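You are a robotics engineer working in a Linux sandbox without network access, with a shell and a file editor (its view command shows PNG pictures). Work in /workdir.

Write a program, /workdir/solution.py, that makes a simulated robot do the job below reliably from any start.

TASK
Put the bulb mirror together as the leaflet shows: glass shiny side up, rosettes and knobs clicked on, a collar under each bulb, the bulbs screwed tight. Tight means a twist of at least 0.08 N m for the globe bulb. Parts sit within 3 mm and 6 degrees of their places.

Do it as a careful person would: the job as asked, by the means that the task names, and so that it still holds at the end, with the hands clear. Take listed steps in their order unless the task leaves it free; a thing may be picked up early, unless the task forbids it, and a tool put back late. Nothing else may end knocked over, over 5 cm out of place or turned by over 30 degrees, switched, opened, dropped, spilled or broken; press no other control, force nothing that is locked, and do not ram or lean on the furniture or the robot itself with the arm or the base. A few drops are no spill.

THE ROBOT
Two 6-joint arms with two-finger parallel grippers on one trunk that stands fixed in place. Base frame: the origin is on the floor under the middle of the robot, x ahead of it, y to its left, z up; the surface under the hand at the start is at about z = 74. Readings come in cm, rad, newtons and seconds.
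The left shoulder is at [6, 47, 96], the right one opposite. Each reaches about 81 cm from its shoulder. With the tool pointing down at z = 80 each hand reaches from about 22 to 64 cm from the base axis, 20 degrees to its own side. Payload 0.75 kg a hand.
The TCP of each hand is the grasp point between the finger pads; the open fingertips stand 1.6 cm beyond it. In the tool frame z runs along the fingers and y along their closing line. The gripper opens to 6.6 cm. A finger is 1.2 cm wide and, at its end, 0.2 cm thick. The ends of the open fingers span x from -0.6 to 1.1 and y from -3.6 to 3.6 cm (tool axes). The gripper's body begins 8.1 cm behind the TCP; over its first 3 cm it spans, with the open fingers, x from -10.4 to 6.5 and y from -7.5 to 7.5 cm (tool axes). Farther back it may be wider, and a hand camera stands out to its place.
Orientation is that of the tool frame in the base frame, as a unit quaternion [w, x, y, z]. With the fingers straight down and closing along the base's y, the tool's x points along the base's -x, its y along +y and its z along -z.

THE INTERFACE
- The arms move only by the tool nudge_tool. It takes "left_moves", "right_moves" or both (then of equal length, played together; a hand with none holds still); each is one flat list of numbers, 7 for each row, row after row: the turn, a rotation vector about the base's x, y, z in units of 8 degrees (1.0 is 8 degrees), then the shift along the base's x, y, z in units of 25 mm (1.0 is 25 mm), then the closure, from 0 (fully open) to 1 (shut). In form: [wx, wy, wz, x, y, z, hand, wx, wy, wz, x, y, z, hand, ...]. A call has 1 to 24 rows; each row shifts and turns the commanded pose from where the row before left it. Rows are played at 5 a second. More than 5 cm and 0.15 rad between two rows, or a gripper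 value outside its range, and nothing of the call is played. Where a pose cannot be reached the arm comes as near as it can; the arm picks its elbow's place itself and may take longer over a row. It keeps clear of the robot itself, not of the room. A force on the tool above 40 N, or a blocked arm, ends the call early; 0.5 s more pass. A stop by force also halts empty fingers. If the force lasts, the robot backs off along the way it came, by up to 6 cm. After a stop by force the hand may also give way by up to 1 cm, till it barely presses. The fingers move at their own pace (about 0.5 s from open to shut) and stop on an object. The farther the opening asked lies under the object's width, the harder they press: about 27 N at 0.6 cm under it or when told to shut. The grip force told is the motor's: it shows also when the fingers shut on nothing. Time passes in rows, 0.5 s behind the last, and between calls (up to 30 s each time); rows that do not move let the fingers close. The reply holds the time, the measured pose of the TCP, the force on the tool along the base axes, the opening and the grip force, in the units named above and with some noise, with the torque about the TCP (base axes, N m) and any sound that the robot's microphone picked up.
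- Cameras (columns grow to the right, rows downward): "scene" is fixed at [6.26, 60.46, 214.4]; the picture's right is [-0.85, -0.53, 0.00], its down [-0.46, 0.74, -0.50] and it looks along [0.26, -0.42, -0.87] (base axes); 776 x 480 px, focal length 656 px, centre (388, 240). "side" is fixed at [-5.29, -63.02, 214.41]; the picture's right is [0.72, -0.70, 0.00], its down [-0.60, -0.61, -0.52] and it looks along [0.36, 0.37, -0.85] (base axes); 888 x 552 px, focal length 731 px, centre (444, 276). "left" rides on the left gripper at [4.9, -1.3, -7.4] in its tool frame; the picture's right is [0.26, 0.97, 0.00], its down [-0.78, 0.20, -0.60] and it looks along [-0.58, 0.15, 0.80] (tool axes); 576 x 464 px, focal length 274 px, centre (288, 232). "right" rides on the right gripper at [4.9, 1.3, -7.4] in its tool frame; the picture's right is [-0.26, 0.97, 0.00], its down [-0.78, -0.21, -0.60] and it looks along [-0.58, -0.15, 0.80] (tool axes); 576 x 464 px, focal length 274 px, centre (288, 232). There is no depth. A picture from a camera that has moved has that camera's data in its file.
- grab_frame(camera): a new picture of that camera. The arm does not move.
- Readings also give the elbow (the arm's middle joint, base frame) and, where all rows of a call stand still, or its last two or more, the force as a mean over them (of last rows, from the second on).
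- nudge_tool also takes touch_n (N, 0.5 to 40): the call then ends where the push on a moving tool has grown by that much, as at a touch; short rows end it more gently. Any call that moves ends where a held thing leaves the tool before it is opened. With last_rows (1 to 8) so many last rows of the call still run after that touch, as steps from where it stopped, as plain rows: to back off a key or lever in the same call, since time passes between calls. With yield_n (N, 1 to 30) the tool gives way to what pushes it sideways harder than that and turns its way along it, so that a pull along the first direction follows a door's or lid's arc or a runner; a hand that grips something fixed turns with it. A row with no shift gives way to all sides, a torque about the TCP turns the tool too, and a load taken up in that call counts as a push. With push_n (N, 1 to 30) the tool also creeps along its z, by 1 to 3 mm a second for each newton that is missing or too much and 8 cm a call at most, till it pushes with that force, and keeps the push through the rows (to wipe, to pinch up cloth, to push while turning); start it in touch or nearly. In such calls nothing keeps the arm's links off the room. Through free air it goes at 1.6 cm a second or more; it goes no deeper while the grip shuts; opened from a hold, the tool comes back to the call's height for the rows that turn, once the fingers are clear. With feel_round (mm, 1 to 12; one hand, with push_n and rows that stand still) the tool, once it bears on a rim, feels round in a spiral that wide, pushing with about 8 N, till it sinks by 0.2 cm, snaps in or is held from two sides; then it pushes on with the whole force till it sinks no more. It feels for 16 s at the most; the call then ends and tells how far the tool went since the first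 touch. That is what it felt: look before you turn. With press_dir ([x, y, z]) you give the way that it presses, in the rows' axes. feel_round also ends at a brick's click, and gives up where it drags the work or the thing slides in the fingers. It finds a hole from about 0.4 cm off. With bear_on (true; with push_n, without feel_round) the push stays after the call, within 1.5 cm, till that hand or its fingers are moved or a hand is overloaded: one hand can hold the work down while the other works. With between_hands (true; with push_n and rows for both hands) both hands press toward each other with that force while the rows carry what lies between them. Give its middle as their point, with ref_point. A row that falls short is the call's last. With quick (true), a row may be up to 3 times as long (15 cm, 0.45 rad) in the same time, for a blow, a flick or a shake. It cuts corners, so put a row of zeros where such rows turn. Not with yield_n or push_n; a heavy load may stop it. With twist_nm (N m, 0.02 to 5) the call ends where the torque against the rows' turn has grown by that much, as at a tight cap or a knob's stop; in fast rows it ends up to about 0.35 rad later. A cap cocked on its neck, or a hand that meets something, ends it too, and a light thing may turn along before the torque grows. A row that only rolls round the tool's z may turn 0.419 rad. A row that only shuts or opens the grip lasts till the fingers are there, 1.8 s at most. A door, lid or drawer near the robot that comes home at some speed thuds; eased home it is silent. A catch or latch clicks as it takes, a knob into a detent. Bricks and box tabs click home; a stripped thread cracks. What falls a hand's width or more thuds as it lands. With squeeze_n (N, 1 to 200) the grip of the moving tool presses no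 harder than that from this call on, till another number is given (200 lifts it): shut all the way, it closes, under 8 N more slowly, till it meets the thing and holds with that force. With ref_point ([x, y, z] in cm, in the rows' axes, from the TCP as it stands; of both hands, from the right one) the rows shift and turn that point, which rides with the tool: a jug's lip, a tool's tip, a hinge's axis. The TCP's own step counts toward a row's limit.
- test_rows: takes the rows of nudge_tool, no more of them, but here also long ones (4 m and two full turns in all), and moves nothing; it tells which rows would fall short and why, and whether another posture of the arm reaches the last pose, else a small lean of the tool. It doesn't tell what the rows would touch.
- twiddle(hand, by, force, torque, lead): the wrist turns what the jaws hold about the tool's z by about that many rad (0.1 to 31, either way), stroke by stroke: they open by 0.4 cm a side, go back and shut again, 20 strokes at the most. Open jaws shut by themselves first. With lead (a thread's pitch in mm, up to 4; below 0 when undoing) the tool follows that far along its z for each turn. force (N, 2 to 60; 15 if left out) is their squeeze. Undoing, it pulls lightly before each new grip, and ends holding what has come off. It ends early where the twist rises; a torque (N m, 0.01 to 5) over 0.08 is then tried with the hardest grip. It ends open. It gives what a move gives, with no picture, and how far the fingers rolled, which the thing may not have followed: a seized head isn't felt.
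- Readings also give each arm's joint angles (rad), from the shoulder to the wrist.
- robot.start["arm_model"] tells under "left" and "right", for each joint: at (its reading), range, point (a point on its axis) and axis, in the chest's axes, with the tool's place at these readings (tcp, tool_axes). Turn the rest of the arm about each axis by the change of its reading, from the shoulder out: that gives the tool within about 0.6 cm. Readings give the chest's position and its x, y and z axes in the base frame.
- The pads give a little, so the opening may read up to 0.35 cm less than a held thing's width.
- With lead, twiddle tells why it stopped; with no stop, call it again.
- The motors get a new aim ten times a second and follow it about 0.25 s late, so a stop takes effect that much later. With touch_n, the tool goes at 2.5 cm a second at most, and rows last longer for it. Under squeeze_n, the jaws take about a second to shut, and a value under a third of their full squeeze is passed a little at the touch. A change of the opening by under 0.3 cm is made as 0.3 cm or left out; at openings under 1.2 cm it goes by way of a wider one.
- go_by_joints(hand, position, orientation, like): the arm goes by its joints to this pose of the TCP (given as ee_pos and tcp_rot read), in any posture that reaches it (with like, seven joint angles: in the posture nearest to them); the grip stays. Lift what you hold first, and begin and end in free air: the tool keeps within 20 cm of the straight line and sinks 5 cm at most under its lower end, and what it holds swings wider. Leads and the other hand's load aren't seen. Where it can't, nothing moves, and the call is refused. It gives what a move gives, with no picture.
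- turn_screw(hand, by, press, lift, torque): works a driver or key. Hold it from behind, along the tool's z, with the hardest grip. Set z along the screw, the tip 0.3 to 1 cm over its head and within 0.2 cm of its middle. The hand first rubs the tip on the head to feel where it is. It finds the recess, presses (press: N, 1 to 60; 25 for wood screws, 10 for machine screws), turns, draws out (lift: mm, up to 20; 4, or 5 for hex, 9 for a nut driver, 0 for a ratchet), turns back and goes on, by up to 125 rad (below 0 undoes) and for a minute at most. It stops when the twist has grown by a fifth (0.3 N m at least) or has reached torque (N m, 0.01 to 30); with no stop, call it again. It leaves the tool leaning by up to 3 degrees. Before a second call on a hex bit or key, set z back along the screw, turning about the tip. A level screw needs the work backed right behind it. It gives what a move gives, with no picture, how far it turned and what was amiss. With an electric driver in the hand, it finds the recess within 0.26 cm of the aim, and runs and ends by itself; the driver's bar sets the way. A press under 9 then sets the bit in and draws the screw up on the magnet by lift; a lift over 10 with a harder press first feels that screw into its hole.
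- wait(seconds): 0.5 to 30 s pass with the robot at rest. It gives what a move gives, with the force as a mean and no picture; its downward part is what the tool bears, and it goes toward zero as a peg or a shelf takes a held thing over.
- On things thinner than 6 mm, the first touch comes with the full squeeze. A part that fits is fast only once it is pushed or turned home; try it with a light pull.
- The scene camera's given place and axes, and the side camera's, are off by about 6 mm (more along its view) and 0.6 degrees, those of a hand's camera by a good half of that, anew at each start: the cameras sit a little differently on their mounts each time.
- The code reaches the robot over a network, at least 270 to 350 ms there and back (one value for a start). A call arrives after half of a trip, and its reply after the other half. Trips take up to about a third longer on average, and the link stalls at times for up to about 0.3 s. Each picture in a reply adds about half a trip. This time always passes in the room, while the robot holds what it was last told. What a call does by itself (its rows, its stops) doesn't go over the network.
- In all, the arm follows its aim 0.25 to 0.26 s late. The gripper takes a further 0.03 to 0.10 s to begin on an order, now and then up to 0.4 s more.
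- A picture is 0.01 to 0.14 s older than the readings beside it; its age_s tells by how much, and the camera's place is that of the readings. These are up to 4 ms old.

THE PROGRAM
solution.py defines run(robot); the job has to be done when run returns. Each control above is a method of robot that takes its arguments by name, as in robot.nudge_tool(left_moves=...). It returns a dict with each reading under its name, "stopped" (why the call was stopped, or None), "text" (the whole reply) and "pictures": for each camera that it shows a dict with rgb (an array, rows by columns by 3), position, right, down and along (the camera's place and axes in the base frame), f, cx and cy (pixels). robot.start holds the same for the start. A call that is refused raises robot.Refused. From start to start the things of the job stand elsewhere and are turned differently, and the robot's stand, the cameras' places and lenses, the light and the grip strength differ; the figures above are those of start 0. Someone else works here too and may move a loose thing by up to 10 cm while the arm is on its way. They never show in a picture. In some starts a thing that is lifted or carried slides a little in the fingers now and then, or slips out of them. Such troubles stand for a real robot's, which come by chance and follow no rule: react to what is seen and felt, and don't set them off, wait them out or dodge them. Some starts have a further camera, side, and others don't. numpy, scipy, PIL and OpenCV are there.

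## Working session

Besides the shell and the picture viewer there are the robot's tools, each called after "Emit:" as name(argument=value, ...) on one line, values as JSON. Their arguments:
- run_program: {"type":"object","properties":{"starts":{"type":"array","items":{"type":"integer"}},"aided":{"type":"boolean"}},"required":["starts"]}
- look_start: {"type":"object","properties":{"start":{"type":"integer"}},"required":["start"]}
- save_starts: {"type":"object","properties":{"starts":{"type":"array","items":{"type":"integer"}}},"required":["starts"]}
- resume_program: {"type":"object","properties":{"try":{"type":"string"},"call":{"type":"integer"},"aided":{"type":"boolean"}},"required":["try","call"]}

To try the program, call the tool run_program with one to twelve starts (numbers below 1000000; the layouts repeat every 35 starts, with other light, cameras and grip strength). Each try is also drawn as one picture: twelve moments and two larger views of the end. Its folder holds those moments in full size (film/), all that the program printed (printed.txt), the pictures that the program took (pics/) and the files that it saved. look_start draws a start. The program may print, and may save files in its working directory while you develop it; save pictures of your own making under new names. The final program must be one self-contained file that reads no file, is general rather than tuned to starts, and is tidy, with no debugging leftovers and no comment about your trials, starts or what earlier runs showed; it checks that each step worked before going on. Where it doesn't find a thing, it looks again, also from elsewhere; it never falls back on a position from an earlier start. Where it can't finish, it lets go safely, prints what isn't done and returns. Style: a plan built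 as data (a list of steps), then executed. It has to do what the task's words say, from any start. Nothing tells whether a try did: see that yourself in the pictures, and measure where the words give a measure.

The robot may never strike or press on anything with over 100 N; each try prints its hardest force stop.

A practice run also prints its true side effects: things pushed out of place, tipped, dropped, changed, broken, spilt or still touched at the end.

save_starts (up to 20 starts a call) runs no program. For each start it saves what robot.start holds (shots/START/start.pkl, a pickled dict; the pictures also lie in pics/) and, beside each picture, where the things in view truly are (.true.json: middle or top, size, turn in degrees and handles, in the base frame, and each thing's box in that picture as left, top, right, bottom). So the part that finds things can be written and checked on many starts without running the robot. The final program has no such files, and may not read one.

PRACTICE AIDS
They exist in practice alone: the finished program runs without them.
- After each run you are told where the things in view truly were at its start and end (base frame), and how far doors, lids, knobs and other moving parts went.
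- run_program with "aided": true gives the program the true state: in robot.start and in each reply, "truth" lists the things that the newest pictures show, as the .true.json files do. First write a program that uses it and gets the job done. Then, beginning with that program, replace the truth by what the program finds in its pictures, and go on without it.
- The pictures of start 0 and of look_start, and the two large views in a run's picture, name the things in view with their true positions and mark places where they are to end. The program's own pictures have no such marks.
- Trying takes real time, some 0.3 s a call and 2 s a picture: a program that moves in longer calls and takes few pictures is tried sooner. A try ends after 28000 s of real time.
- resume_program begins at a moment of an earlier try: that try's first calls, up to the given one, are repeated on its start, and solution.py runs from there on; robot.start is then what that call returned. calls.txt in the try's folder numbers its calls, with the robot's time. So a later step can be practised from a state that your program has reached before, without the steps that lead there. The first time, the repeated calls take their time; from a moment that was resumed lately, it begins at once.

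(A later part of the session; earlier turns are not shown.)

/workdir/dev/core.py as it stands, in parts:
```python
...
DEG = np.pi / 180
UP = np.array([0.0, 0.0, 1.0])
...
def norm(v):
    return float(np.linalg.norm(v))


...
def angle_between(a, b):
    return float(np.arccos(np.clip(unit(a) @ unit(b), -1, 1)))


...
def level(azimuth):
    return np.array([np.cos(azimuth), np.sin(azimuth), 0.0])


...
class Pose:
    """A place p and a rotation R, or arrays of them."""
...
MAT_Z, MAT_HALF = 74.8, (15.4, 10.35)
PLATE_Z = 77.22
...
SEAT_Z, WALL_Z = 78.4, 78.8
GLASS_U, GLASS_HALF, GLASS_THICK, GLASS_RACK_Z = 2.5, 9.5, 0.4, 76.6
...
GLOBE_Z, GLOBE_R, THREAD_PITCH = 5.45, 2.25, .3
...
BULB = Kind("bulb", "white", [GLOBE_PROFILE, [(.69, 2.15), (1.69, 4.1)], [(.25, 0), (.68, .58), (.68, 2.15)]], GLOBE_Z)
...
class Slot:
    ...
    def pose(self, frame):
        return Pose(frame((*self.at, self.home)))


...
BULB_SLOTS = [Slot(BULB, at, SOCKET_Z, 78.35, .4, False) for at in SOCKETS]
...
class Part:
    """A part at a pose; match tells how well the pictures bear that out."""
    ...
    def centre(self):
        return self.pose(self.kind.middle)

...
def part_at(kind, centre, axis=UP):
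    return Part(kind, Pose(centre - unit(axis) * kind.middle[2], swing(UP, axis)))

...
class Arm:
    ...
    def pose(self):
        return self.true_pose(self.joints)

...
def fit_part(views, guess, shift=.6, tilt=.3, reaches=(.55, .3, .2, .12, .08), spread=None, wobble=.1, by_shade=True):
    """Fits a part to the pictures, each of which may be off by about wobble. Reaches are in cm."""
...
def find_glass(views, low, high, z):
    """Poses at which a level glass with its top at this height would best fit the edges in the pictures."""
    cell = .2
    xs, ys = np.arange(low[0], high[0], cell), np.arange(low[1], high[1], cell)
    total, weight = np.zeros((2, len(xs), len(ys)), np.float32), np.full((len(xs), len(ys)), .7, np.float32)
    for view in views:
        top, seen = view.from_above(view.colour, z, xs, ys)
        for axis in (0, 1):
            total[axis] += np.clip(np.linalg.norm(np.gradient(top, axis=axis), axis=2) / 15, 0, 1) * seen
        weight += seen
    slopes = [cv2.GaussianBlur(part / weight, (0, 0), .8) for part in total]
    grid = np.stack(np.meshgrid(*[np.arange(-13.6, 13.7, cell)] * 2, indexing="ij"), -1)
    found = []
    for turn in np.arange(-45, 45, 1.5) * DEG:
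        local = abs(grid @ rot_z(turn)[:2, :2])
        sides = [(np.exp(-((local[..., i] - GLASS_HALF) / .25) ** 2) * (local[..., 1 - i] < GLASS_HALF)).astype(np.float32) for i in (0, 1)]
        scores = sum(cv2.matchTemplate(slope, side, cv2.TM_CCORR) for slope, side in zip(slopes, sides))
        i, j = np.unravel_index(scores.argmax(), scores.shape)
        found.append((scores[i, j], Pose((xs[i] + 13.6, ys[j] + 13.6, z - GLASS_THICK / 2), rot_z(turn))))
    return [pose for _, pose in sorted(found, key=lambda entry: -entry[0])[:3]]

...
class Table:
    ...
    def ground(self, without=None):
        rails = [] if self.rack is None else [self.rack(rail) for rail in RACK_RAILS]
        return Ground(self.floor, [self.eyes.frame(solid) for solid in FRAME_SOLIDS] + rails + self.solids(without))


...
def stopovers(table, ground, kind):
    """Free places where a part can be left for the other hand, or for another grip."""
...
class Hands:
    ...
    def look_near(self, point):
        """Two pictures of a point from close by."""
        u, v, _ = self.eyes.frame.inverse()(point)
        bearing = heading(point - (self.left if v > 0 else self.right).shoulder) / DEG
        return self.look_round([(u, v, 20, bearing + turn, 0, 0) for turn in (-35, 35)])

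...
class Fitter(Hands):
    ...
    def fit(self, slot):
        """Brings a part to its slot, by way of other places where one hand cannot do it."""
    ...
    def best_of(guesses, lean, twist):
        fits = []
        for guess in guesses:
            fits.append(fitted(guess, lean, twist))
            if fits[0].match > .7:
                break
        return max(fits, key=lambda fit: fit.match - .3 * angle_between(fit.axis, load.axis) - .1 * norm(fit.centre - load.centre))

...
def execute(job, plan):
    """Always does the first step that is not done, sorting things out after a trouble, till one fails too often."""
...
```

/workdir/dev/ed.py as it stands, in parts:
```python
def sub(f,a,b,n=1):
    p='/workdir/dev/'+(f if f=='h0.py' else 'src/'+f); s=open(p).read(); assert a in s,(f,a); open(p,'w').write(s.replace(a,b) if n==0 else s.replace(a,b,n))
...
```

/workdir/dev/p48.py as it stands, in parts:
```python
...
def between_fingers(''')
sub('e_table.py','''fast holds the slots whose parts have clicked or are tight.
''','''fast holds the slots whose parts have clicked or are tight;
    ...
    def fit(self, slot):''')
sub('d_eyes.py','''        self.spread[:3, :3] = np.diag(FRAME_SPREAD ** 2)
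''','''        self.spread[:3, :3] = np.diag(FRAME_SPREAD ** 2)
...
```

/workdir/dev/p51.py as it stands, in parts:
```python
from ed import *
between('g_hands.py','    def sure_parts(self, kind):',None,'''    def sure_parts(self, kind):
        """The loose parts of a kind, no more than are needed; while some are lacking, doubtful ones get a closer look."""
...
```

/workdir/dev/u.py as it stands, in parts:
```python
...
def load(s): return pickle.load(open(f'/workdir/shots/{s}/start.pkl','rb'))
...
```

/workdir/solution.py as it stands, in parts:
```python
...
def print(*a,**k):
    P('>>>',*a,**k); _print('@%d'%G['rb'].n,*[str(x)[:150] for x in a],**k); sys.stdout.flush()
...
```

```bash
cd /workdir/dev; cat src/h_parts.py
```

```text
# ---------------------------------------------------------------- picking and placing

LEAST_TURNS, MOST_TURNS = 2.9, 4.4
EASY_REACH, MOST_DRAWN = 71.5, 4.1
SEEKING = [[np.zeros(3)] + [level((turn + radius) * 2 * np.pi / count) * radius for turn in range(count)]
           for radius, count in ((0, 1), (.15, 4), (.22, 5), (.3, 7))]


class Fitter(Hands):
    """Takes the loose parts to their slots."""

    hop = None

    def draw_frame_nearer(self):
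        """Where a far pin lies at the limit of the arms' reach, draws the frame a little nearer by a socket."""
        for _ in range(3):
            self.check_frame()
            frame = self.eyes.frame
            beyond = [min(norm((frame((*at, 0)) - arm.shoulder)[:2]) for arm in self.arms) - EASY_REACH for at in PINS[:2]]
            way = min(1.2 * max(beyond), MOST_DRAWN - norm(frame.p - self.first_place))
            if way < .6:
                return
            socket = Pose(frame((*SOCKETS[4 + np.argmax(beyond)], PLATE_Z)))
            grip = side_grip(SOCKET, 10 * DEG, 1.8)
            poses = socket @ spun(grip.pose)
            arm, best = self.easiest(poses, grip.opening, 20 * (1 - abs(poses.R[..., 1] @ frame.R[:, 0])))
            arm.closure = 1 - grip.opening / OPENING
            self.go(arm, arm.solve(poses[best].shifted(UP * 5)))
            arm.move(poses[best], speed=5)
            arm.aim(TIP, poses[best](TIP))
            arm.grip(0, 20)
            arm.grip(0, 200)
            start = arm.pose
            arm.move(start.shifted(-frame.R[:, 0] * min(way + 1, 3.5)), speed=3, loaded=True)
            self.eyes.guess_frame(self.eyes.state[:3] + (arm.pose.p - start.p) * (1, 1, 0))
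            self.let_go(arm, grip.opening)

    def fit(self, slot):
        """Brings a part to its slot, by way of other places where one hand cannot do it."""
        table = self.table
        for _ in range(8):
            self.check_frame()
            parts = self.sure_parts(slot.kind)
            place = slot.pose(self.eyes.frame).p
            in_the_way = [part for part in parts if norm((part.centre - place)[:2]) < 2 * slot.kind.radius]
            for part in in_the_way:
                if norm((part.pose.p - place)[:2]) < .35 and part.pose.p[2] < slot.home + .35 and part.axis[2] > .99:
                    table.loose.remove(part)
                    table.placed[slot] = slot.home
                    return
            hop = plan_hop(table, self.arms, in_the_way or parts, slot, grips_of(slot.kind))
            if slot.kind is BULB and (hop is None or hop.cost > HARD_ROUTE):
                hop = plan_hop(table, self.arms, in_the_way or parts, slot, grips_of(BULB) + skew_grips())
            self.hop = hop
            if hop is None:
                raise Trouble(f"no {slot.kind.name} is within reach")
            if self.pick(hop):
                self.put(hop, [hop.site])
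            if slot in table.placed:
                return
        raise Trouble(f"the {slot.kind.name} does not get to its place")

    def free_hands(self):
        """Puts aside what a hand still holds and draws both hands up; tells whether a part was put aside."""
        put_aside = False
        for arm in self.arms:
            if arm.load and arm.width > self.hop.grip.width - 1:
                put_aside = self.put_aside(self.hop)
            arm.load = None
            if arm.pose.p[2] < 88:
                self.let_go(arm, min(OPENING, arm.width + 1.2))
            arm.grip(OPENING, 200)
        return put_aside

    def put_aside(self, hop):
        """Sets the held part down at a free place, or else lowers it onto whatever is under it."""
        arm, table = hop.arm, self.table
        sites = [site for site in stopovers(table, table.ground(), hop.part.kind) if site.slot not in (hop.goal, hop.site.slot or hop.goal)]
        sites += [Site(hop.part.pose)] * bool(hop.part.kind is not BULB or hop.part.axis[2] < .9)
        with suppress(Trouble):
            arm.move(arm.pose.shifted(UP * 2.5), speed=4, loaded=True)
        for drop in (0, .5, 1):
            with suppress(Trouble):
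                if arm.load and arm.width > hop.grip.width - 1:
                    self.put(hop, [Site(site.pose.shifted(UP * drop), site.slot) for site in sites if not (drop and site.slot)])
                    return not drop
        if arm.load and arm.width > hop.grip.width - 1:
            points = arm.pose(np.vstack([finger_points(arm.width), *arm.load.solids]))
            arm.move(arm.pose.shifted(-UP * (points[:, 2] - table.ground().around(points)[:, 0]).min()), speed=4, loaded=True)
        return False

    def way_in(self, arm, pose, opening, ground):
        """The direction from which the hand comes to a pose: partly along its fingers, where there is room."""
        slanted = unit(UP - pose.R[:, 2])
        costs = efforts(arm, stacked([pose.shifted(slanted * out) for out in (0, 1, 2, 3.5, 5, 7)]), ground, opening)
        return slanted if costs[1:].max() <= costs[0] + 1 else UP

    def pick(self, hop):
        """Takes up a part. If it lies otherwise than was thought, notes that instead and returns False."""
        arm, part, grip, table = hop.arm, hop.part, hop.grip, self.table
        hold = Pose(R=rot_z(hop.spin)) @ grip.pose
        way = self.way_in(arm, part.pose @ hold, grip.opening, table.ground(without=part))
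        arm.closure = 1 - grip.opening / OPENING
        self.go(arm, arm.solve((part.pose @ hold).shifted(way * 6.5)))
        view = self.look(arm)
        table.loose.remove(part)
        seen = self.find_again(view, part)
        pose = Pose(seen.pose.p, swing(part.axis, seen.axis) @ part.pose.R) @ hold
        elsewhere = norm(seen.centre - part.centre) > .7 or angle_between(seen.axis, part.axis) > 12 * DEG
        if elsewhere or not arm.chain([arm.pose, pose.shifted(way * 1.5), pose], arm.joints):
            table.loose.append(Part(seen.kind, seen.pose, UNSURE if elsewhere else 1.0))
            return False
        arm.move(pose.shifted(way * 1.5), speed=10)
        arm.move(pose, speed=4)
        arm.aim(TIP, pose(TIP), within=.14, tries=2)
        arm.grip(0, 15 if part.kind is BULB else 20)
        if hop.goal.clicks:
            arm.grip(0, 200)
        if not grip.width - .8 < arm.width < (grip.width + grip.opening) / 2:
            raise Trouble(f"the fingers did not close on the {part.kind.name}")
        if part.kind is BULB and abs(part.pose.p[2] - MAT_Z) < .4 and part.axis[2] > .9:
            table.loose.append(Part(STAND, Pose((*seen.pose.p[:2], MAT_Z))))
        arm.load = between_fingers(seen.seen_from(arm.pose.inverse()), grip)
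        arm.creep(arm.load.pose.p, arm.pose(arm.load.pose.p) + UP * 3.0, loaded=True)
        self.eyes.doubt_frame(.2 * (seen.pose.p[2] > PLATE_Z - .5))
        self.check_load(arm, grip)
        return True

    def find_again(self, view, part):
        """A part as a picture from close by shows it."""
        upright = part.axis[2] > .999
        tilt = .015 if upright or part.kind is BULB else .1
        spread = np.diag(np.array([.3, .3, .1 if upright else .25, tilt, tilt, tilt]) ** 2)
        seen = fit_part([view], part, spread=spread, wobble=.02, reaches=(.6, .4, .3, .2, .12, .08), by_shade=part.kind is not BULB)
        if seen.match < .45:
            raise Trouble(f"the {part.kind.name} is no longer where it was")
        return part_at(part.kind, seen.centre) if upright else seen

    def check_load(self, arm, grip, least=.35):
        """Sees how the part really sits in the fingers, and tells whether the picture bears that out."""
        if arm.width < grip.width - 1:
            raise Trouble(f"the {arm.load.kind.name} has slipped out")
        view = copy.copy(self.look(arm))
        view.hidden = np.zeros_like(view.hidden)
        seen = fit_load(view, arm.load, grip)
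        if seen.match > least:
            arm.load = seen
        return seen.match > least

    def put(self, hop, sites):
        """Sets the held part down at the easiest of these sites, and into its slot if it has one."""
        arm, grip, table, kind = hop.arm, hop.grip, self.table, hop.part.kind
        for offsets in SEEKING:
            site, over = self.carry(arm, grip, sites)
            slot, seen = site.slot, self.check_load(arm, grip)
            arm.move(over(.9), speed=6)
            if slot is None:
                arm.move(over(-.15), speed=3, loaded=True)
                break
            if not (self.check_load(arm, grip) or seen):
                raise Trouble(f"the {kind.name} cannot be made out in the fingers")
            arm.move(over(.6), speed=3)
            if self.set_in(arm, slot, offsets) and self.sits_in(arm, slot, grip):
                break
            arm.relax()
            arm.creep(arm.load.pose.p, arm.pose(arm.load.pose.p) * (1, 1, 0) + UP * (slot.top + 2.6), loaded=True)
            self.eyes.doubt_frame(.4)
            self.check_load(arm, grip)
            self.check_frame()
        else:
            raise Trouble(f"the {kind.name} does not go into its place")
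        part = arm.load.seen_from(arm.pose)
        if slot is hop.goal:
            table.placed[slot] = slot.home + .25 * slot.clicks
        elif slot:
            table.loose.append(Part(kind, slot.pose(self.eyes.frame)))
        else:
            table.loose.append(table.at_rest(Part(kind, part.pose, 1.0 if part.axis[2] > .99 else UNSURE)))
        self.let_go(arm, grip.opening)
        if slot is hop.goal and slot.clicks and "snap" in arm.heard:
            table.make_fast(slot)
        view = self.look(arm)
        if slot is hop.goal and slot not in table.fast:
            self.confirm(slot, [view])

    def carry(self, arm, grip, sites):
        """Takes the held part over the easiest of these sites; gives that, and the tool's pose for a height over it."""
        poses = stacked([site.pose @ spun(arm.load.pose.inverse()) for site in sites])
        if not sites or not np.isfinite(costs := efforts(arm, poses, self.table.ground(), grip.opening)).any():
            raise Trouble(f"the {arm.load.kind.name} cannot be set down as it is held")
        best = np.unravel_index(costs.argmin(), costs.shape)
        site, R, slot = sites[best[0]], poses[best].R, sites[best[0]].slot

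        def over(height):
            goal = slot.pose(self.eyes.frame).shifted(UP * (slot.top - slot.home)) if slot else site.pose
            return pose_with(arm.load.pose.p, goal.p + UP * height, swing(R @ arm.load.axis, goal.R[:, 2]) @ R)

        self.go(arm, arm.solve(over(2.6)))
        return site, over

    def sits_in(self, arm, slot, grip):
        """Whether the held part may be let go: it has clicked, or the picture does not show it askew or beside its place."""
        if slot.kind is COLLAR or slot.clicks and "snap" in arm.heard:
            return True
        arm.relax()
        if not self.check_load(arm, grip, .45):
            return True
        part = arm.load.seen_from(arm.pose)
        return norm((part.pose.p - slot.pose(self.eyes.frame).p)[:2]) < .45 and angle_between(part.axis, UP) < 12 * DEG

    def shows(self, slot, views, within):
        """Whether these pictures, or else new ones from close by, show a slot's part so near to where it should be."""
        return self.offset_in(slot, views) < within or self.offset_in(slot, self.look_near(slot.pose(self.eyes.frame).p)) < within

    def confirm(self, slot, views):
        """Makes sure that a slot's part is seen at its place; if not, it counts as missing again."""
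        if not self.shows(slot, views, 1.0 if slot.kind is BULB else .5):
            self.table.vacate(slot)
            raise Trouble(f"the {slot.kind.name} is not at its place")

    def press_home(self, slot):
        """Presses with the shut fingers on a part that sits on its pin, till it clicks."""
        self.check_frame()
        part = Part(slot.kind, slot.pose(self.eyes.frame))
        poses = pose_with(TIP, part.pose(UP * (slot.kind.height + 1)), DOWNWARD)
        arm, best = self.easiest(poses, 0, 8 * (1 + DOWNWARD[:, 2, 2]))
        arm.closure = 1
        self.go(arm, arm.solve(poses[best].shifted(UP * 2.5)))
        self.look(arm)
        top = slot.pose(self.eyes.frame)(UP * slot.kind.height)
        arm.move(pose_with(TIP, top + UP * 1.0, poses[best].R), speed=5)
        arm.aim(TIP, top + UP * .6)
        arm.heard = ""
        arm.creep(TIP, top - UP * .2, loaded=True)
        for _ in range(8):
            if "snap" not in arm.heard:
                arm.lean_on(TIP, -UP * 4)
        if "snap" in arm.heard:
            self.table.make_fast(slot)
        self.eyes.doubt_frame(.1)
        self.let_go(arm, 0)
        arm.grip(OPENING)
        if slot not in self.table.fast:
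            self.confirm(slot, [self.look(arm)])
            raise Trouble(f"the {slot.kind.name} does not click")

    def easiest(self, poses, width, extra=0):
        """The arm that works best at one of these poses, and which pose that is."""
        costs = np.array([efforts(arm, poses, self.table.ground(), width) + extra for arm in self.arms])
        which, best = np.unravel_index(costs.argmin(), costs.shape)
        return self.arms[which], best

    def set_in(self, arm, slot, offsets):
        """Lowers the part onto its pin or into its hole, trying at these offsets from it; tells whether it went home."""
        point, place = arm.load.pose.p, slot.pose(self.eyes.frame).shifted(UP * (slot.top - slot.home)).p
        arm.heard = ""

        def below(z):
            return arm.pose(point)[2] < z

        def near(target, distance):
            return norm((arm.pose(point) - target)[:2]) < distance

        def clicked():
            return slot.clicks and "snap" in arm.heard

        def entered():
            return clicked() or below(slot.top - .38)

        self.eyes.doubt_frame(.15)
        for offset in offsets:
            arm.hover(point, place + offset, .5)
            arm.dip(point, slot.top - .4)
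            if slot.kind is BULB:
                arm.creep(point, place + offset - UP * .9, speed=2, loaded=True)
            for push in range(0 if slot.kind is BULB else 5):
                if not entered() and near(place + offset, .24) and (push < 3 or below(slot.top - .17)):
                    arm.lean_on(point, -UP * 3)
            if entered():
                break
            arm.dip(point, slot.top + .6)
        if not (clicked() or entered() and near(place, .55)):
            return False
        if not clicked() and not below(slot.home + .3):
            arm.creep(point, arm.pose(point) * (1, 1, 0) + UP * (slot.home - .35), loaded=True)
        for _ in range(4 if slot.clicks else not below(slot.home + .2)):
            if not clicked() and not below(slot.home - .3):
                arm.lean_on(point, -UP * 4)
        return clicked() or below(slot.home + slot.slack) and not below(slot.home - .7)

    def let_go(self, arm, opening):
        """Opens the fingers and draws the hand up; where it catches on something, it tries again with them wide open."""
        arm.relax()
        part, arm.load = arm.load and arm.load.seen_from(arm.pose), None
        start = arm.pose
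        for way in (self.way_in(arm, start, opening, self.table.ground(without=part)), UP, -start.R[:, 2]):
            arm.grip(opening, 200)
            arm.move(start.shifted(way * 5), speed=8, loaded=True)
            if norm(arm.pose.p - start.p - way * 5) < 2:
                return
            self.eyes.doubt_frame(.7)
            arm.move(start, speed=4, loaded=True)
            opening = OPENING
        raise Trouble(f"the {arm.name} hand does not come clear")

    def tighten(self, slot):
        """Turns a bulb clockwise till the twist has risen and the fingers slip on it, and sees that it has gone down."""
        table = self.table
        view = self.turn_bulb(slot)
        while not feels_tight(table.strokes[slot]):
            view = self.turn_bulb(slot)
        if not self.shows(slot, [view], .45):
            table.placed[slot], table.strokes[slot] = (slot.home + TIGHT_Z) / 2, []
            raise Trouble("the bulb has not gone all the way down")
        table.make_fast(slot)

    def turn_bulb(self, slot):
        """Makes strokes on a bulb till it feels tight or the frame has crept; gives a picture taken afterward."""
        table = self.table
        self.check_frame()
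        plan = plan_strokes(table, self.arms, slot)
        if plan is None:
            raise Trouble("no hand can turn the bulb")
        arm, grip, spins = plan
        turns = (spins[-1] - spins[0]) / (2 * np.pi)

        def at(spin):
            return Pose(self.eyes.frame((*slot.at, table.placed[slot])), rot_z(spin)) @ grip.pose

        def come_over():
            arm.closure = 1 - grip.opening / OPENING
            self.go(arm, arm.solve(at(spins[-1]).shifted(UP * 5.5)))

        def drawn_aside():
            return norm((arm.pose(GLOBE_PAD) - at(0)(GLOBE_PAD))[:2]) > .42

        come_over()
        if self.offset_in(slot, [self.look(arm)]) > 1:
            self.confirm(slot, [])
            come_over()
        arm.move(at(spins[-1]), speed=7)
        while True:
            arm.aim(GLOBE_PAD, at(spins[-1])(GLOBE_PAD), within=.17, tries=1)
            arm.grip(0, 10)
            crept = drawn_aside()
            table.placed[slot] = max(TIGHT_Z + .01, table.placed[slot] - THREAD_PITCH * turns)
            arm.move(*map(at, spins[-2::-1]), speed=25, loaded=True)
            table.strokes[slot].append((turns, arm.twist))
            if crept or drawn_aside() or feels_tight(table.strokes[slot]):
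                break
            arm.grip(grip.opening, 200)
            arm.move(*map(at, spins[1:]), speed=25)
        self.eyes.doubt_frame(.5 if crept else .2)
        self.let_go(arm, grip.opening)
        return self.look(arm)

    def offset_in(self, slot, views):
        """How far the pictures show a slot's part from where it should be; infinite if they do not show it."""
        part = Part(slot.kind, Pose(self.eyes.frame((*slot.at, self.table.placed[slot]))))
        bulbs = [other for other in self.table.mounted() if other.kind is BULB and norm(other.centre - part.centre) > .1]
        views = [view.without([solid for other in bulbs for solid in other.solids
                               if norm(other.centre - view.pose.p) < norm(part.centre - view.pose.p)]) for view in views]
        seen = fit_part(views, Part(GLOBE, part.pose) if slot.kind is BULB else part, shift=.4, tilt=.02, wobble=.05)
        return norm((seen.centre - part.centre) * (1, 1, 1 if slot.kind is BULB else .6)) if seen.match > .35 else np.inf

    def inspect(self):
        """Looks at the parts that lie loose in their slots; those that are not there count as missing again."""
        views = [view for view in self.look_round(FRAME_LOOKS) if view.registered]
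        if len(views) < 2:
            raise Trouble("the frame is not where it was")
        for slot in set(self.table.placed) - self.table.fast:
            with suppress(Trouble):
                self.confirm(slot, views)


def feels_tight(strokes):
    """Whether a bulb has had enough turns, and the twist of the last two strokes stands out from that of the others."""
    turns, twists = np.transpose(strokes)
    return turns.sum() > MOST_TURNS or turns.sum() > LEAST_TURNS and min(twists[-2:]) > np.median(twists[:-2]) + .11


def between_fingers(part, grip):
    """A part in the tool's frame, as the closed fingers centre and align it."""
    axis = part.axis if part.kind is BULB and grip.width > 2 else part.axis * (1, 0, 1)
    return part_at(part.kind, part.centre * (1, 0, 1), axis)


def fit_load(view, load, grip):
    """How a picture of the hand's own camera shows a part in its fingers."""
    def fitted(guess, lean, twist):
        spread = np.kron(np.eye(2), view.tool.R) * np.array([.25, .04, .25, twist, lean, twist])
        seen = fit_part([view], guess.seen_from(view.tool), spread=spread @ spread.T, wobble=.01,
                        reaches=(.45, .3, .2, .12, .08, .06), by_shade=False)
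        return seen.seen_from(view.tool.inverse())

    def best_of(guesses, lean, twist):
        fits = []
        for guess in guesses:
            fits.append(fitted(guess, lean, twist))
            if fits[0].match > .7:
                break
        return max(fits, key=lambda fit: fit.match - .3 * angle_between(fit.axis, load.axis) - .1 * norm(fit.centre - load.centre))

    if load.kind is not BULB or grip.width < 2:
        return best_of([part_at(load.kind, load.centre + UP * slide, rot_y(turn) @ load.axis)
                        for slide in (0, .5, -.5) for turn in (0, .4, -.4)], .08, .01)
    seen = best_of([part_at(BULB, load.centre + slide, load.axis) for slide in ((0, 0, 0), (0, 0, .6), (-.6, 0, 0), (.6, 0, 0))], .001, .001)
    for reach in (60 * DEG, 3 * DEG):
        turns = np.linspace(-reach, reach, 61)[:, None], np.linspace(-1, 1, 21) * min(reach, 20 * DEG)
        lean, twist = np.arctan2(seen.axis[0], seen.axis[2]) + turns[0], np.arcsin(seen.axis[1]) + turns[1]
        axes = (rot_y(lean) @ rot_x(-twist))[..., 2].reshape(-1, 3)
        change = np.arccos(np.clip(axes @ load.axis, -1, 1))
        evidence = neck_evidence(view, view.tool(seen.centre), axes @ view.tool.R.T)
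        scores = evidence + 1.8 / (1 + (change / (7 * DEG)) ** 2) - .5 * change
        seen = fitted(part_at(BULB, seen.centre, axes[scores.argmax()]), .001, .001)
        seen.match *= evidence[scores.argmax()] > -.2
    return seen
```

```bash
cd /workdir/dev; cat src/i_glass.py src/j_plan.py
```

```text
# ---------------------------------------------------------------- the glass

GLASS_PITCH, GLASS_OPENING = 45 * DEG, 3.2
FIRST_BITE, USUAL_BITE = 1.6, 1.0
LOWERING_TILTS = np.linspace(GLASS_PITCH, 4 * DEG, 12)


def wedge_opening(bite, swung, tilt):
    """How far the glass keeps the fingers apart when they reach so far over its edge."""
    gap = GLASS_PITCH - tilt
    return (GLASS_THICK + (bite * np.cos(swung) + .5 * abs(np.sin(swung))) * np.sin(gap)) / np.cos(gap)


def edge_grip(hinge, swung, roll, bite, tilt, opening=None):
    """The tool's pose on the near edge of the glass, which is tilted up about its far edge at hinge.

    The fingers point down at GLASS_PITCH, one under the edge and one on top, so that they lever the glass up as they shut.
    """
    edge = rot_y(tilt) @ (-2 * GLASS_HALF, 0, 0)
    middle = edge + rot_y(GLASS_PITCH)[:, 2] * (opening or wedge_opening(bite, swung, tilt)) / 2
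    return hinge @ pose_with(TIP - (0, 0, bite), middle, rot_y(GLASS_PITCH) @ tool_axes(swung, np.pi / 2, roll))


def raising_poses(glass, swung, roll):
    """From above the near edge, under it, and up till the glass hangs free."""
    grip = partial(edge_grip, glass @ Pose((GLASS_HALF, 0, -GLASS_THICK / 2)), swung, roll, FIRST_BITE)
    before, under = (grip(0, GLASS_OPENING).shifted(-glass.R[:, 0] * back) for back in (2.2, .1))
    tilting = [grip(tilt) for tilt in np.linspace(0, GLASS_PITCH, 12)]
    return [before.shifted(UP * 7), before, under, *tilting, tilting[-1].shifted(UP * 5.5)]


def lowering_poses(frame, swung, roll, bite=USUAL_BITE):
    """The far edge comes down short of the far walls and slides up to them while the glass is lowered."""
    def grip(tilt, opening=None):
        short = np.interp(tilt / DEG, (10, 22, 45), (-.05, .35, .45))
        return edge_grip(frame @ Pose((GLASS_U + GLASS_HALF - short, 0, SEAT_Z)), swung, roll, bite, tilt, opening)
    tilting = [grip(tilt) for tilt in LOWERING_TILTS]
    return [tilting[0].shifted(UP * 3.7), *tilting, grip(LOWERING_TILTS[-1], GLASS_OPENING)]


def plan_glass(arm, table):
    """How far the hand is swung and rolled on the glass, and its postures before raising and before lowering it."""
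    ground = Ground(table.floor, [solid for part in table.loose for solid in part.solids]
                    + [table.eyes.frame(solid) for solid in FRAME_SOLIDS])
    best = (np.inf, None)
    for swung, roll in itertools.product(np.arange(-40, 11, 10) * DEG, (np.pi / 2, -np.pi / 2)):
        stages = raising_poses(table.glass, swung, roll), lowering_poses(table.eyes.frame, swung, roll)
        crowded = crowding(stacked(stages[0][1:3]), ground, GLASS_OPENING).max() + 2 * (swung / (30 * DEG)) ** 2
        for paths in itertools.product(*([arm.chain(poses, q) for q in arm.postures(poses[0])] for poses in stages)):
            if all(paths):
                path = np.vstack(paths)
                cost = crowded + abs(np.diff(path, axis=0)).sum() \
                    + 5 * max(0, .3 - abs(path[:, 4]).min()) + 4 * ramp(path[:, 2].min() - ELBOW_CRANK, .6, .1) ** 2
                best = min(best, (cost, (swung, roll, paths[0][0], paths[1][0])), key=lambda entry: entry[0])
    return best[1]


class Assembler(Fitter):
    """Adds the handling of the glass."""

    def recover(self, slot):
        """After a trouble: frees the hands, then looks again for the frame and for what has been lost."""
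        put_aside = self.free_hands()
        if self.first_place is None:
            return
        self.follow_frame()
        if slot and slot not in self.table.placed and not put_aside:
            self.search(slot.kind)

    def stand_clear(self):
        self.free_hands()
        for arm in self.arms:
            self.park(arm)

    def free_hands(self):
        """A glass that is still held is first lowered onto what is under it."""
        arm = self.left
        if self.table.rack is not None and self.table.glass is None and arm.closure == 1 and .1 < arm.width < 1.5:
            arm.grip(0, 7)
            arm.move(arm.pose.shifted(UP * (WALL_Z + 1.5 - arm.pose(TIP)[2])), speed=3, loaded=True)
        return super().free_hands()

    def locate_glass(self):
        """Sees just where the glass lies, and looks for it on its rack and on the frame if it has gone."""
        table, views = self.table, self.look_round(LEFT_LOOKS[2:4])
        pose, share = fit_glass(views, [table.glass], (.3, .3, .05, .003, .003, .02)) if table.glass else (None, 0)
        table.loose_glass = pose if share > .5 else None
        if table.glass is None:
            self.spot_glass(views + self.look_round(LEFT_LOOKS[:2] + RIM_LOOKS[:3]))
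        if table.glass is None:
            views, middle = self.look_round(FRAME_LOOKS), self.eyes.frame(GLASS_HOME.p)[:2]
            pose, share = fit_glass(views, find_glass(views, middle - 19, middle + 19, WALL_Z + .3), (.4, .4, .4, .03, .03, .03))
            table.loose_glass = pose if share > .5 else None
        if table.glass is None:
            raise Trouble("the glass is not to be seen")

    def lay_glass(self):
        arm, table = self.left, self.table
        self.locate_glass()
        if table.has_glass_on_frame():
            return
        plan = plan_glass(arm, table)
        if plan is None:
            raise Trouble("the glass is out of reach")
        swung, roll, over_rack, over_frame = plan
        arm.grip(GLASS_OPENING, 200)
        self.go(arm, over_rack)
        if abs(arm.joints - over_rack).max() > .3:
            arm.jump(over_rack)
        pose, share = fit_glass([self.look(arm)], [table.glass], (.2, .2, .03, .002, .002, .01))
        if share < .35:
            raise Trouble("the glass is not where it was")
        self.raise_glass(arm, raising_poses(table.glass, swung, roll))
        arm.sweep(over_frame, speed=12)
        self.lower_glass(arm, swung, roll)

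    def raise_glass(self, arm, poses):
        arm.move(poses[1], speed=8)
        arm.move(poses[2], speed=3)
        arm.closure = 1
        arm.move(poses[3], speed=1, squeeze_n=12)
        arm.grip(0, 12)
        arm.move(*poses[4:-1], speed=5, loaded=True)
        arm.grip(0, 200)
        if not .1 < arm.width < .9:
            raise Trouble("the fingers did not catch the glass")
        arm.move(poses[-1], speed=5)
        self.table.loose_glass = None

    def lower_glass(self, arm, swung, roll):
        """Half way down, the opening of the fingers tells how deep the glass sits in them."""
        frame = self.eyes.frame
        above, *poses = lowering_poses(frame, swung, roll)
        arm.move(above, poses[0].shifted(UP * 1.6), speed=4)
        arm.aim(TIP, poses[0](TIP) + UP * 1.2, within=.12)
        arm.move(poses[0], speed=2, loaded=True)
        arm.grip(0, 7)
        arm.move(*poses[1:3], speed=4)
        arm.move(*poses[3:7], speed=4)
        bites = np.array([.3, 2.0])
        bite = np.interp(arm.width + .03, wedge_opening(bites, swung, LOWERING_TILTS[6]), bites)
        above, *poses = lowering_poses(frame, swung, roll, bite)
        arm.move(*poses[7:-1], speed=4, loaded=True)
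        arm.closure = 1 - GLASS_OPENING / OPENING
        arm.move(poses[-1], speed=1.5, squeeze_n=200, loaded=True)
        self.table.loose_glass = frame @ GLASS_HOME
        self.eyes.doubt_frame(.15)
        low = arm.pose.shifted(UP * (PLATE_Z + .2 - arm.pose(finger_points(arm.width))[:, 2].min()))
        arm.move(low, speed=2)
        arm.move(low.shifted(-frame.R[:, 0] * 2.0), speed=2)
        arm.move(arm.pose.shifted(UP * 2.5 + frame.R[:, 0] * .2), arm.pose.shifted(UP * 12 + frame.R[:, 0] * 2), speed=10)
        self.park(arm)

    def seat_glass(self):
        """Looks whether the glass lies down between its walls, and pushes in any edge that does not."""
        for _ in range(5):
            views = self.look_round(FRAME_LOOKS)
            home = self.eyes.frame @ GLASS_HOME
            guesses = [home.shifted((x, y, z)) for x, y, z in ((0, 0, 0), (.4, 0, .2), (-.4, 0, .2), (0, .4, .2), (0, -.4, .2))]
            self.table.loose_glass, share = fit_glass(views, guesses + [self.table.glass], (.4, .4, .25, .02, .02, .03))
            if share < .45:
                self.table.loose_glass = None
                raise Trouble("the glass is not on the frame")
            corners = (home.inverse() @ self.table.glass)(np.array(CORNERS) @ np.eye(2, 3) * GLASS_HALF)
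            if corners[:, 2].max() < .2 and abs(corners[:, :2]).max() < GLASS_HALF + .3:
                self.table.glass_seated = True
                return
            corner, axis = np.unravel_index(abs(corners[:, :2]).argmax(), (4, 2))
            outward = np.eye(3)[axis] * CORNERS[corner][axis]
            beside = np.eye(3)[1 - axis] * corners[corner, 1 - axis] * .45
            self.push_edge(home(outward * GLASS_HALF + beside), home.R @ outward, abs(corners[corner, axis]) - GLASS_HALF)
        raise Trouble("the glass does not settle into its seats")

    def push_edge(self, edge, outward, excess):
        """With the shut fingers, pushes the edge of the glass in to where it belongs."""
        poses = pose_with(TIP, edge * (1, 1, 0) + UP * (PLATE_Z + .7), DOWNWARD)
        points = poses(finger_points(0))
        reach = np.where(points[..., 2] < WALL_Z + .7, (edge - points) @ outward, -np.inf).max(1)
        ends = poses.shifted((reach - .2)[:, None] * outward)
        starts = ends.shifted(outward * (excess + 1.0))
        arm, best = self.easiest(starts, 0, 3 * reach)
        arm.closure = 1
        self.go(arm, arm.solve(starts[best].shifted(UP * 4)))
        arm.move(starts[best], speed=4)
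        arm.move(ends[best], speed=1.5, loaded=True)
        arm.aim(TIP, ends[best](TIP), within=.12, tries=1)
        self.eyes.doubt_frame(.1)
        arm.move(starts[best], starts[best].shifted(UP * 4), speed=5)
        arm.grip(OPENING)


# ---------------------------------------------------------------- the plan

TRIES = 8


@dataclass(eq=False)
class Step:
    """Something to do, perhaps for a slot. done(table) tells whether it still holds; without, once is enough."""
    name: str
    action: object
    done: object = None
    slot: Slot = None
    finished: bool = False

    def is_done(self, job):
        return self.done(job.table) if self.done else self.finished

    def carry_out(self, job):
        self.action(job, *[self.slot] * bool(self.slot))
        self.finished = True


def steps_for(slot):
    """A part is set in its place, and then made fast unless it is a collar."""
    name = f"the {slot.kind.name} at {slot.at}"
    steps = [Step(f"set {name}", Assembler.fit, lambda table: slot in table.placed, slot)]
    if slot.clicks:
        steps.append(Step(f"click on {name}", Assembler.press_home, lambda table: slot in table.fast, slot))
    if slot.kind is BULB:
        steps.append(Step(f"screw tight {name}", Assembler.tighten, lambda table: slot in table.fast, slot))
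    return steps


def build_plan():
    """The leaflet's steps in order; far places come first, so that the hands never reach over a bulb."""
    return [Step("calibrate the cameras", Assembler.calibrate_cameras),
            Step("find the frame", Assembler.calibrate_arms),
            Step("map the table", Assembler.map_table),
            Step("bring the frame within reach", Assembler.draw_frame_nearer),
            Step("lay the glass", Assembler.lay_glass, Table.has_glass_on_frame),
            Step("seat the glass", Assembler.seat_glass, lambda table: table.glass_seated),
            *(step for slot in ROSETTE_SLOTS + COLLAR_SLOTS for step in steps_for(slot)),
            Step("check the collars", Assembler.inspect),
            *(step for slot in BULB_SLOTS + KNOB_SLOTS for step in steps_for(slot))]


def execute(job, plan):
    """Always does the first step that is not done, sorting things out after a trouble, till one fails too often."""
    failures, troubled = Counter(), False
    while step := next((step for step in plan if not step.is_done(job)), None):
        if max(failures.values(), default=0) >= TRIES:
            break
        try:
            if troubled:
                job.recover(step.slot)
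            step.carry_out(job)
            troubled = False
        except (Trouble, job.robot.Refused) as trouble:
            print(f"{step.name}: {trouble}")
            failures[step] += 1
            troubled = True


def run(robot):
    job, plan = Assembler(robot), build_plan()
    execute(job, plan)
    with suppress(Trouble, robot.Refused):
        job.stand_clear()
    left = [step.name for step in plan if not step.is_done(job)]
    print("Not done: " + "; ".join(left) if left else "The mirror is put together.")
```

```bash
cd /workdir/dev; for n in 1068 1076 1087 1160 1238 1456 1966 2022 2290 2295; do echo "--$n"; sed -n "${n}p" core.py; done; sed -n 290,370p src/c_vision.py; head -20 src/c_vision2.py; cat ed.py; awk 'length>120' core.py | wc -l
```

```text
--1068
    return np.select([on_glass, on_frame], [WALL_Z, PLATE_Z], MAT_Z - .15), np.where(on_frame, BULB_SLOTS[0].home, MAT_Z) + GLOBE_Z
--1076
            fits += [fit_part(views, part_at(kind, fits[0].centre, UP + level(a * DEG) * .45), tilt=.25) for a in range(0, 360, 90)]
--1087
    grid = np.stack(np.meshgrid(np.arange(low[0], high[0], cell), np.arange(low[1], high[1], cell), indexing="ij"), -1) @ np.eye(2, 3)
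--1160
        sides = [(np.exp(-((local[..., i] - GLASS_HALF) / .25) ** 2) * (local[..., 1 - i] < GLASS_HALF)).astype(np.float32) for i in (0, 1)]
--1238
        edges = joined([camera_edges(view, view.colour.max(2), start, partial(finger_outline, view, width)) for view, width in views])
--1456
        return Part(part.kind, Pose((*part.centre[:2], floor if abs(floor - part.pose.p[2]) < .7 else part.pose.p[2])), part.match)
--1966
        sites = [site for site in stopovers(table, table.ground(), hop.part.kind) if site.slot not in (hop.goal, hop.site.slot or hop.goal)]
--2022
        seen = fit_part([view], part, spread=spread, wobble=.02, reaches=(.6, .4, .3, .2, .12, .08), by_shade=part.kind is not BULB)
--2290
        return max(fits, key=lambda fit: fit.match - .3 * angle_between(fit.axis, load.axis) - .1 * norm(fit.centre - load.centre))
--2295
    seen = best_of([part_at(BULB, load.centre + slide, load.axis) for slide in ((0, 0, 0), (0, 0, .6), (-.6, 0, 0), (.6, 0, 0))], .001, .001)
        pixel, depth = view.project(point, camera)
        if depth < 5 or not view.usable(pixel):
            continue
        canvas = np.zeros((view.height, view.width), np.float32)
        for solid in solids:
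            view.paint(canvas, solid, 1.0, camera)
        x, y = pixel.round().astype(int) + margin
        half = int(min(38, 4 * view.f / depth))
        pattern = band_pass(np.pad(canvas, margin)[y - half:y + half + 1, x - half:x + half + 1], 1.5, 7)
        span = half + int(reach)
        scores = cv2.matchTemplate(shades[y - span:y + span + 1, x - span:x + span + 1], pattern, cv2.TM_CCOEFF_NORMED)
        peaks = np.argwhere((scores >= cv2.dilate(scores, np.ones((9, 9)))) & (scores > .4))
        peaks = sorted(peaks, key=lambda at: -scores[tuple(at)])[:6]
        if peaks:
            points.append(point)
            choices.append(pixel + np.array(peaks)[:, ::-1] - int(reach))
    if len(points) < 3:
        return None
    points, prior = np.array(points), np.linalg.inv(spread)

    def solve(pairs, step):
        at, wanted = points[[i for i, _ in pairs]], np.array([pixel for _, pixel in pairs])
        for _ in range(2):
            moved = camera.moved(step)
            both, normals = np.repeat(at, 2, 0), np.tile(np.eye(2), (len(at), 1))
            rates = -pixel_rates(view, moved, both, normals)
            rates = np.hstack([rates, np.cross(both - moved.p, rates)]) / 1.5
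            miss = (wanted - view.project(at, moved)[0]).ravel() / 1.5
            step = step + np.linalg.solve(rates.T @ rates + prior, rates.T @ miss - prior @ step)
        return step

    def agreeing(step, within):
        pixels = view.project(points, camera.moved(step))[0]
        nearest = [options[np.linalg.norm(options - pixel, axis=1).argmin()] for options, pixel in zip(choices, pixels)]
        return [(i, nearest[i]) for i in range(len(points)) if norm(nearest[i] - pixels[i]) < within]

    best = (0.0, None)
    for i, j in itertools.combinations(range(len(points)), 2):
        if norm(points[i] - points[j]) < 15:
            continue
        for a, b in itertools.product(choices[i][:2], choices[j][:2]):
            step = solve([(i, a), (j, b)], np.zeros(6))
            for within in (9, 5):
                pairs = agreeing(step, within)
                step = solve(pairs, step) if pairs else step
            score = len(agreeing(step, 3.5)) - .05 * step @ prior @ step
            if score > best[0]:
                best = (score, step)
    return best[1] if best[0] > 2.4 else None


def finger_outline(view, width, camera):
    """The straight edges of the two fingers, in the tool's frame."""
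    points, normals = [], []
    for side in (1, -1):
        corners = (FINGER + (0, width / 2, 0)) * (1, side, 1)
        for a, b, count in ((1, 6, 30), (0, 1, 8), (4, 2, 20)):
            along = corners[a] + (corners[b] - corners[a]) * np.linspace(.15, .85, count)[:, None]
            ends = view.project(along[[0, -1]], camera)[0]
            way = unit(ends[1] - ends[0]) * side
            points.append(along)
            normals.append(np.tile([way[1], -way[0]], (count, 1)))
    points = np.vstack(points)
    return points, view.project(points, camera)[0], np.vstack(normals)



# ---------------------------------------------------------------- finding parts

PART_CONTRAST = 18


def roundness(views, kind, centres):
    """How much the pictures look like a part of this kind at each of these centres, from 0 to 1."""
    angles = np.linspace(0, 2 * np.pi, 12, endpoint=False)
    total, weight = np.zeros(len(centres)), np.full(len(centres), .4)
    for view in views:
        pixels, depth = view.project(centres)
        seen = view.usable(pixels) & (depth > 5) & (depth < 45)
        if not seen.any():
            continue
        offset = (pixels[seen] - view.centre) / view.f
        slant = np.sqrt(1 + (offset ** 2).sum(1))[:, None, None]
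        around = np.column_stack([np.cos(angles), np.sin(angles)])[None]
        spokes = (around + offset[:, None] * (around * offset[:, None]).sum(2, keepdims=True) / (1 + slant)) \
def sub(f,a,b,n=1):
    p='/workdir/dev/'+(f if f=='h0.py' else 'src/'+f); s=open(p).read(); assert a in s,(f,a); open(p,'w').write(s.replace(a,b) if n==0 else s.replace(a,b,n))
def between(f,a,b,new):
    p='/workdir/dev/src/'+f; s=open(p).read(); i=s.index(a); j=s.index(b,i) if b else len(s); open(p,'w').write(s[:i]+new+s[j:])
54
```

```bash
cd /workdir/dev; cp -r src src_bak5; cat > p52.py <<'EOF'
from ed import *
sub('c_vision2.py','''    return np.select([on_glass, on_frame], [WALL_Z, PLATE_Z], MAT_Z - .15), np.where(on_frame, BULB_SLOTS[0].home, MAT_Z) + GLOBE_Z
''','''    floor = np.select([on_glass, on_frame], [WALL_Z, PLATE_Z], MAT_Z - .15)
    return floor, np.where(on_frame, BULB_SLOTS[0].home, MAT_Z) + GLOBE_Z
''')
sub('c_vision2.py','''            fits += [fit_part(views, part_at(kind, fits[0].centre, UP + level(a * DEG) * .45), tilt=.25) for a in range(0, 360, 90)]
''','''            fits += [fit_part(views, part_at(kind, fits[0].centre, UP + level(azimuth * DEG) * .45), tilt=.25)
                     for azimuth in range(0, 360, 90)]
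''')
sub('c_vision2.py','''    grid = np.stack(np.meshgrid(np.arange(low[0], high[0], cell), np.arange(low[1], high[1], cell), indexing="ij"), -1) @ np.eye(2, 3)
''','''    xs, ys = np.arange(low[0], high[0], cell), np.arange(low[1], high[1], cell)
    grid = np.stack(np.meshgrid(xs, ys, indexing="ij"), -1) @ np.eye(2, 3)
''')
sub('c_vision2.py','''        sides = [(np.exp(-((local[..., i] - GLASS_HALF) / .25) ** 2) * (local[..., 1 - i] < GLASS_HALF)).astype(np.float32) for i in (0, 1)]
        scores = sum(cv2.matchTemplate(slope, side, cv2.TM_CCORR) for slope, side in zip(slopes, sides))
''','''        sides = [np.exp(-((local[..., i] - GLASS_HALF) / .25) ** 2) * (local[..., 1 - i] < GLASS_HALF) for i in (0, 1)]
        scores = sum(cv2.matchTemplate(slope, side.astype(np.float32), cv2.TM_CCORR) for slope, side in zip(slopes, sides))
''')
sub('d_eyes.py','''partial(finger_outline, view, width)) for view, width in views])''','''partial(finger_outline, view, width))
                        for view, width in views])''')
sub('e_table.py','''        return Part(part.kind, Pose((*part.centre[:2], floor if abs(floor - part.pose.p[2]) < .7 else part.pose.p[2])), part.match)
''','''        z = floor if abs(floor - part.pose.p[2]) < .7 else part.pose.p[2]
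        return Part(part.kind, Pose((*part.centre[:2], z)), part.match)
''')
sub('h_parts.py','''        sites = [site for site in stopovers(table, table.ground(), hop.part.kind) if site.slot not in (hop.goal, hop.site.slot or hop.goal)]
''','''        sites = [site for site in stopovers(table, table.ground(), hop.part.kind)
                 if site.slot not in (hop.goal, hop.site.slot or hop.goal)]
''')
sub('h_parts.py','''reaches=(.6, .4, .3, .2, .12, .08), by_shade=part.kind is not BULB)''','''reaches=(.6, .4, .3, .2, .12, .08),
                        by_shade=part.kind is not BULB)''')
sub('h_parts.py','''        return max(fits, key=lambda fit: fit.match - .3 * angle_between(fit.axis, load.axis) - .1 * norm(fit.centre - load.centre))
''','''        return max(fits, key=lambda fit: fit.match - .3 * angle_between(fit.axis, load.axis)
                   - .1 * norm(fit.centre - load.centre))
''')
sub('h_parts.py','''    seen = best_of([part_at(BULB, load.centre + slide, load.axis) for slide in ((0, 0, 0), (0, 0, .6), (-.6, 0, 0), (.6, 0, 0))], .001, .001)
''','''    slides = (0, 0, 0), (0, 0, .6), (-.6, 0, 0), (.6, 0, 0)
    seen = best_of([part_at(BULB, load.centre + slide, load.axis) for slide in slides], .001, .001)
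''')
sub('j_plan.py','''def execute(job, plan):
    """Always does the first step that is not done, sorting things out after a trouble, till one fails too often."""
''','''def execute(job, plan):
    """Always does the first step that is not done, till one fails too often.

    Whatever has gone wrong, the hands are freed and the table is looked over before the next try.
    """
''')
sub('j_plan.py','''        except (Trouble, job.robot.Refused) as trouble:''','''        except Exception as trouble:''')
sub('j_plan.py','''    with suppress(Trouble, robot.Refused):''','''    with suppress(Exception):''')
sub('g_hands.py','''"""Two pictures of a point from close by."""''','''"""Two pictures of a point from close by."""''')
EOF
PYTHONPATH=. python3 p52.py; python3 build.py final; python3 lint.py core.py; grep -n "#" ../solution.py | grep -v "# ---"; grep -n "open(\|pickle\|print(" ../solution.py; python3 -c "
import sys; sys.path.insert(0,'/workdir'); import solution; print('ok')"; cp ../solution.py /workdir/dev/final_v1.py
```

```text
undefined []
unused ['run']
long [] lines 2580
2569:            print(f"{step.name}: {trouble}")
2580:    print("Not done: " + "; ".join(left) if left else "The mirror is put together.")
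ok
```

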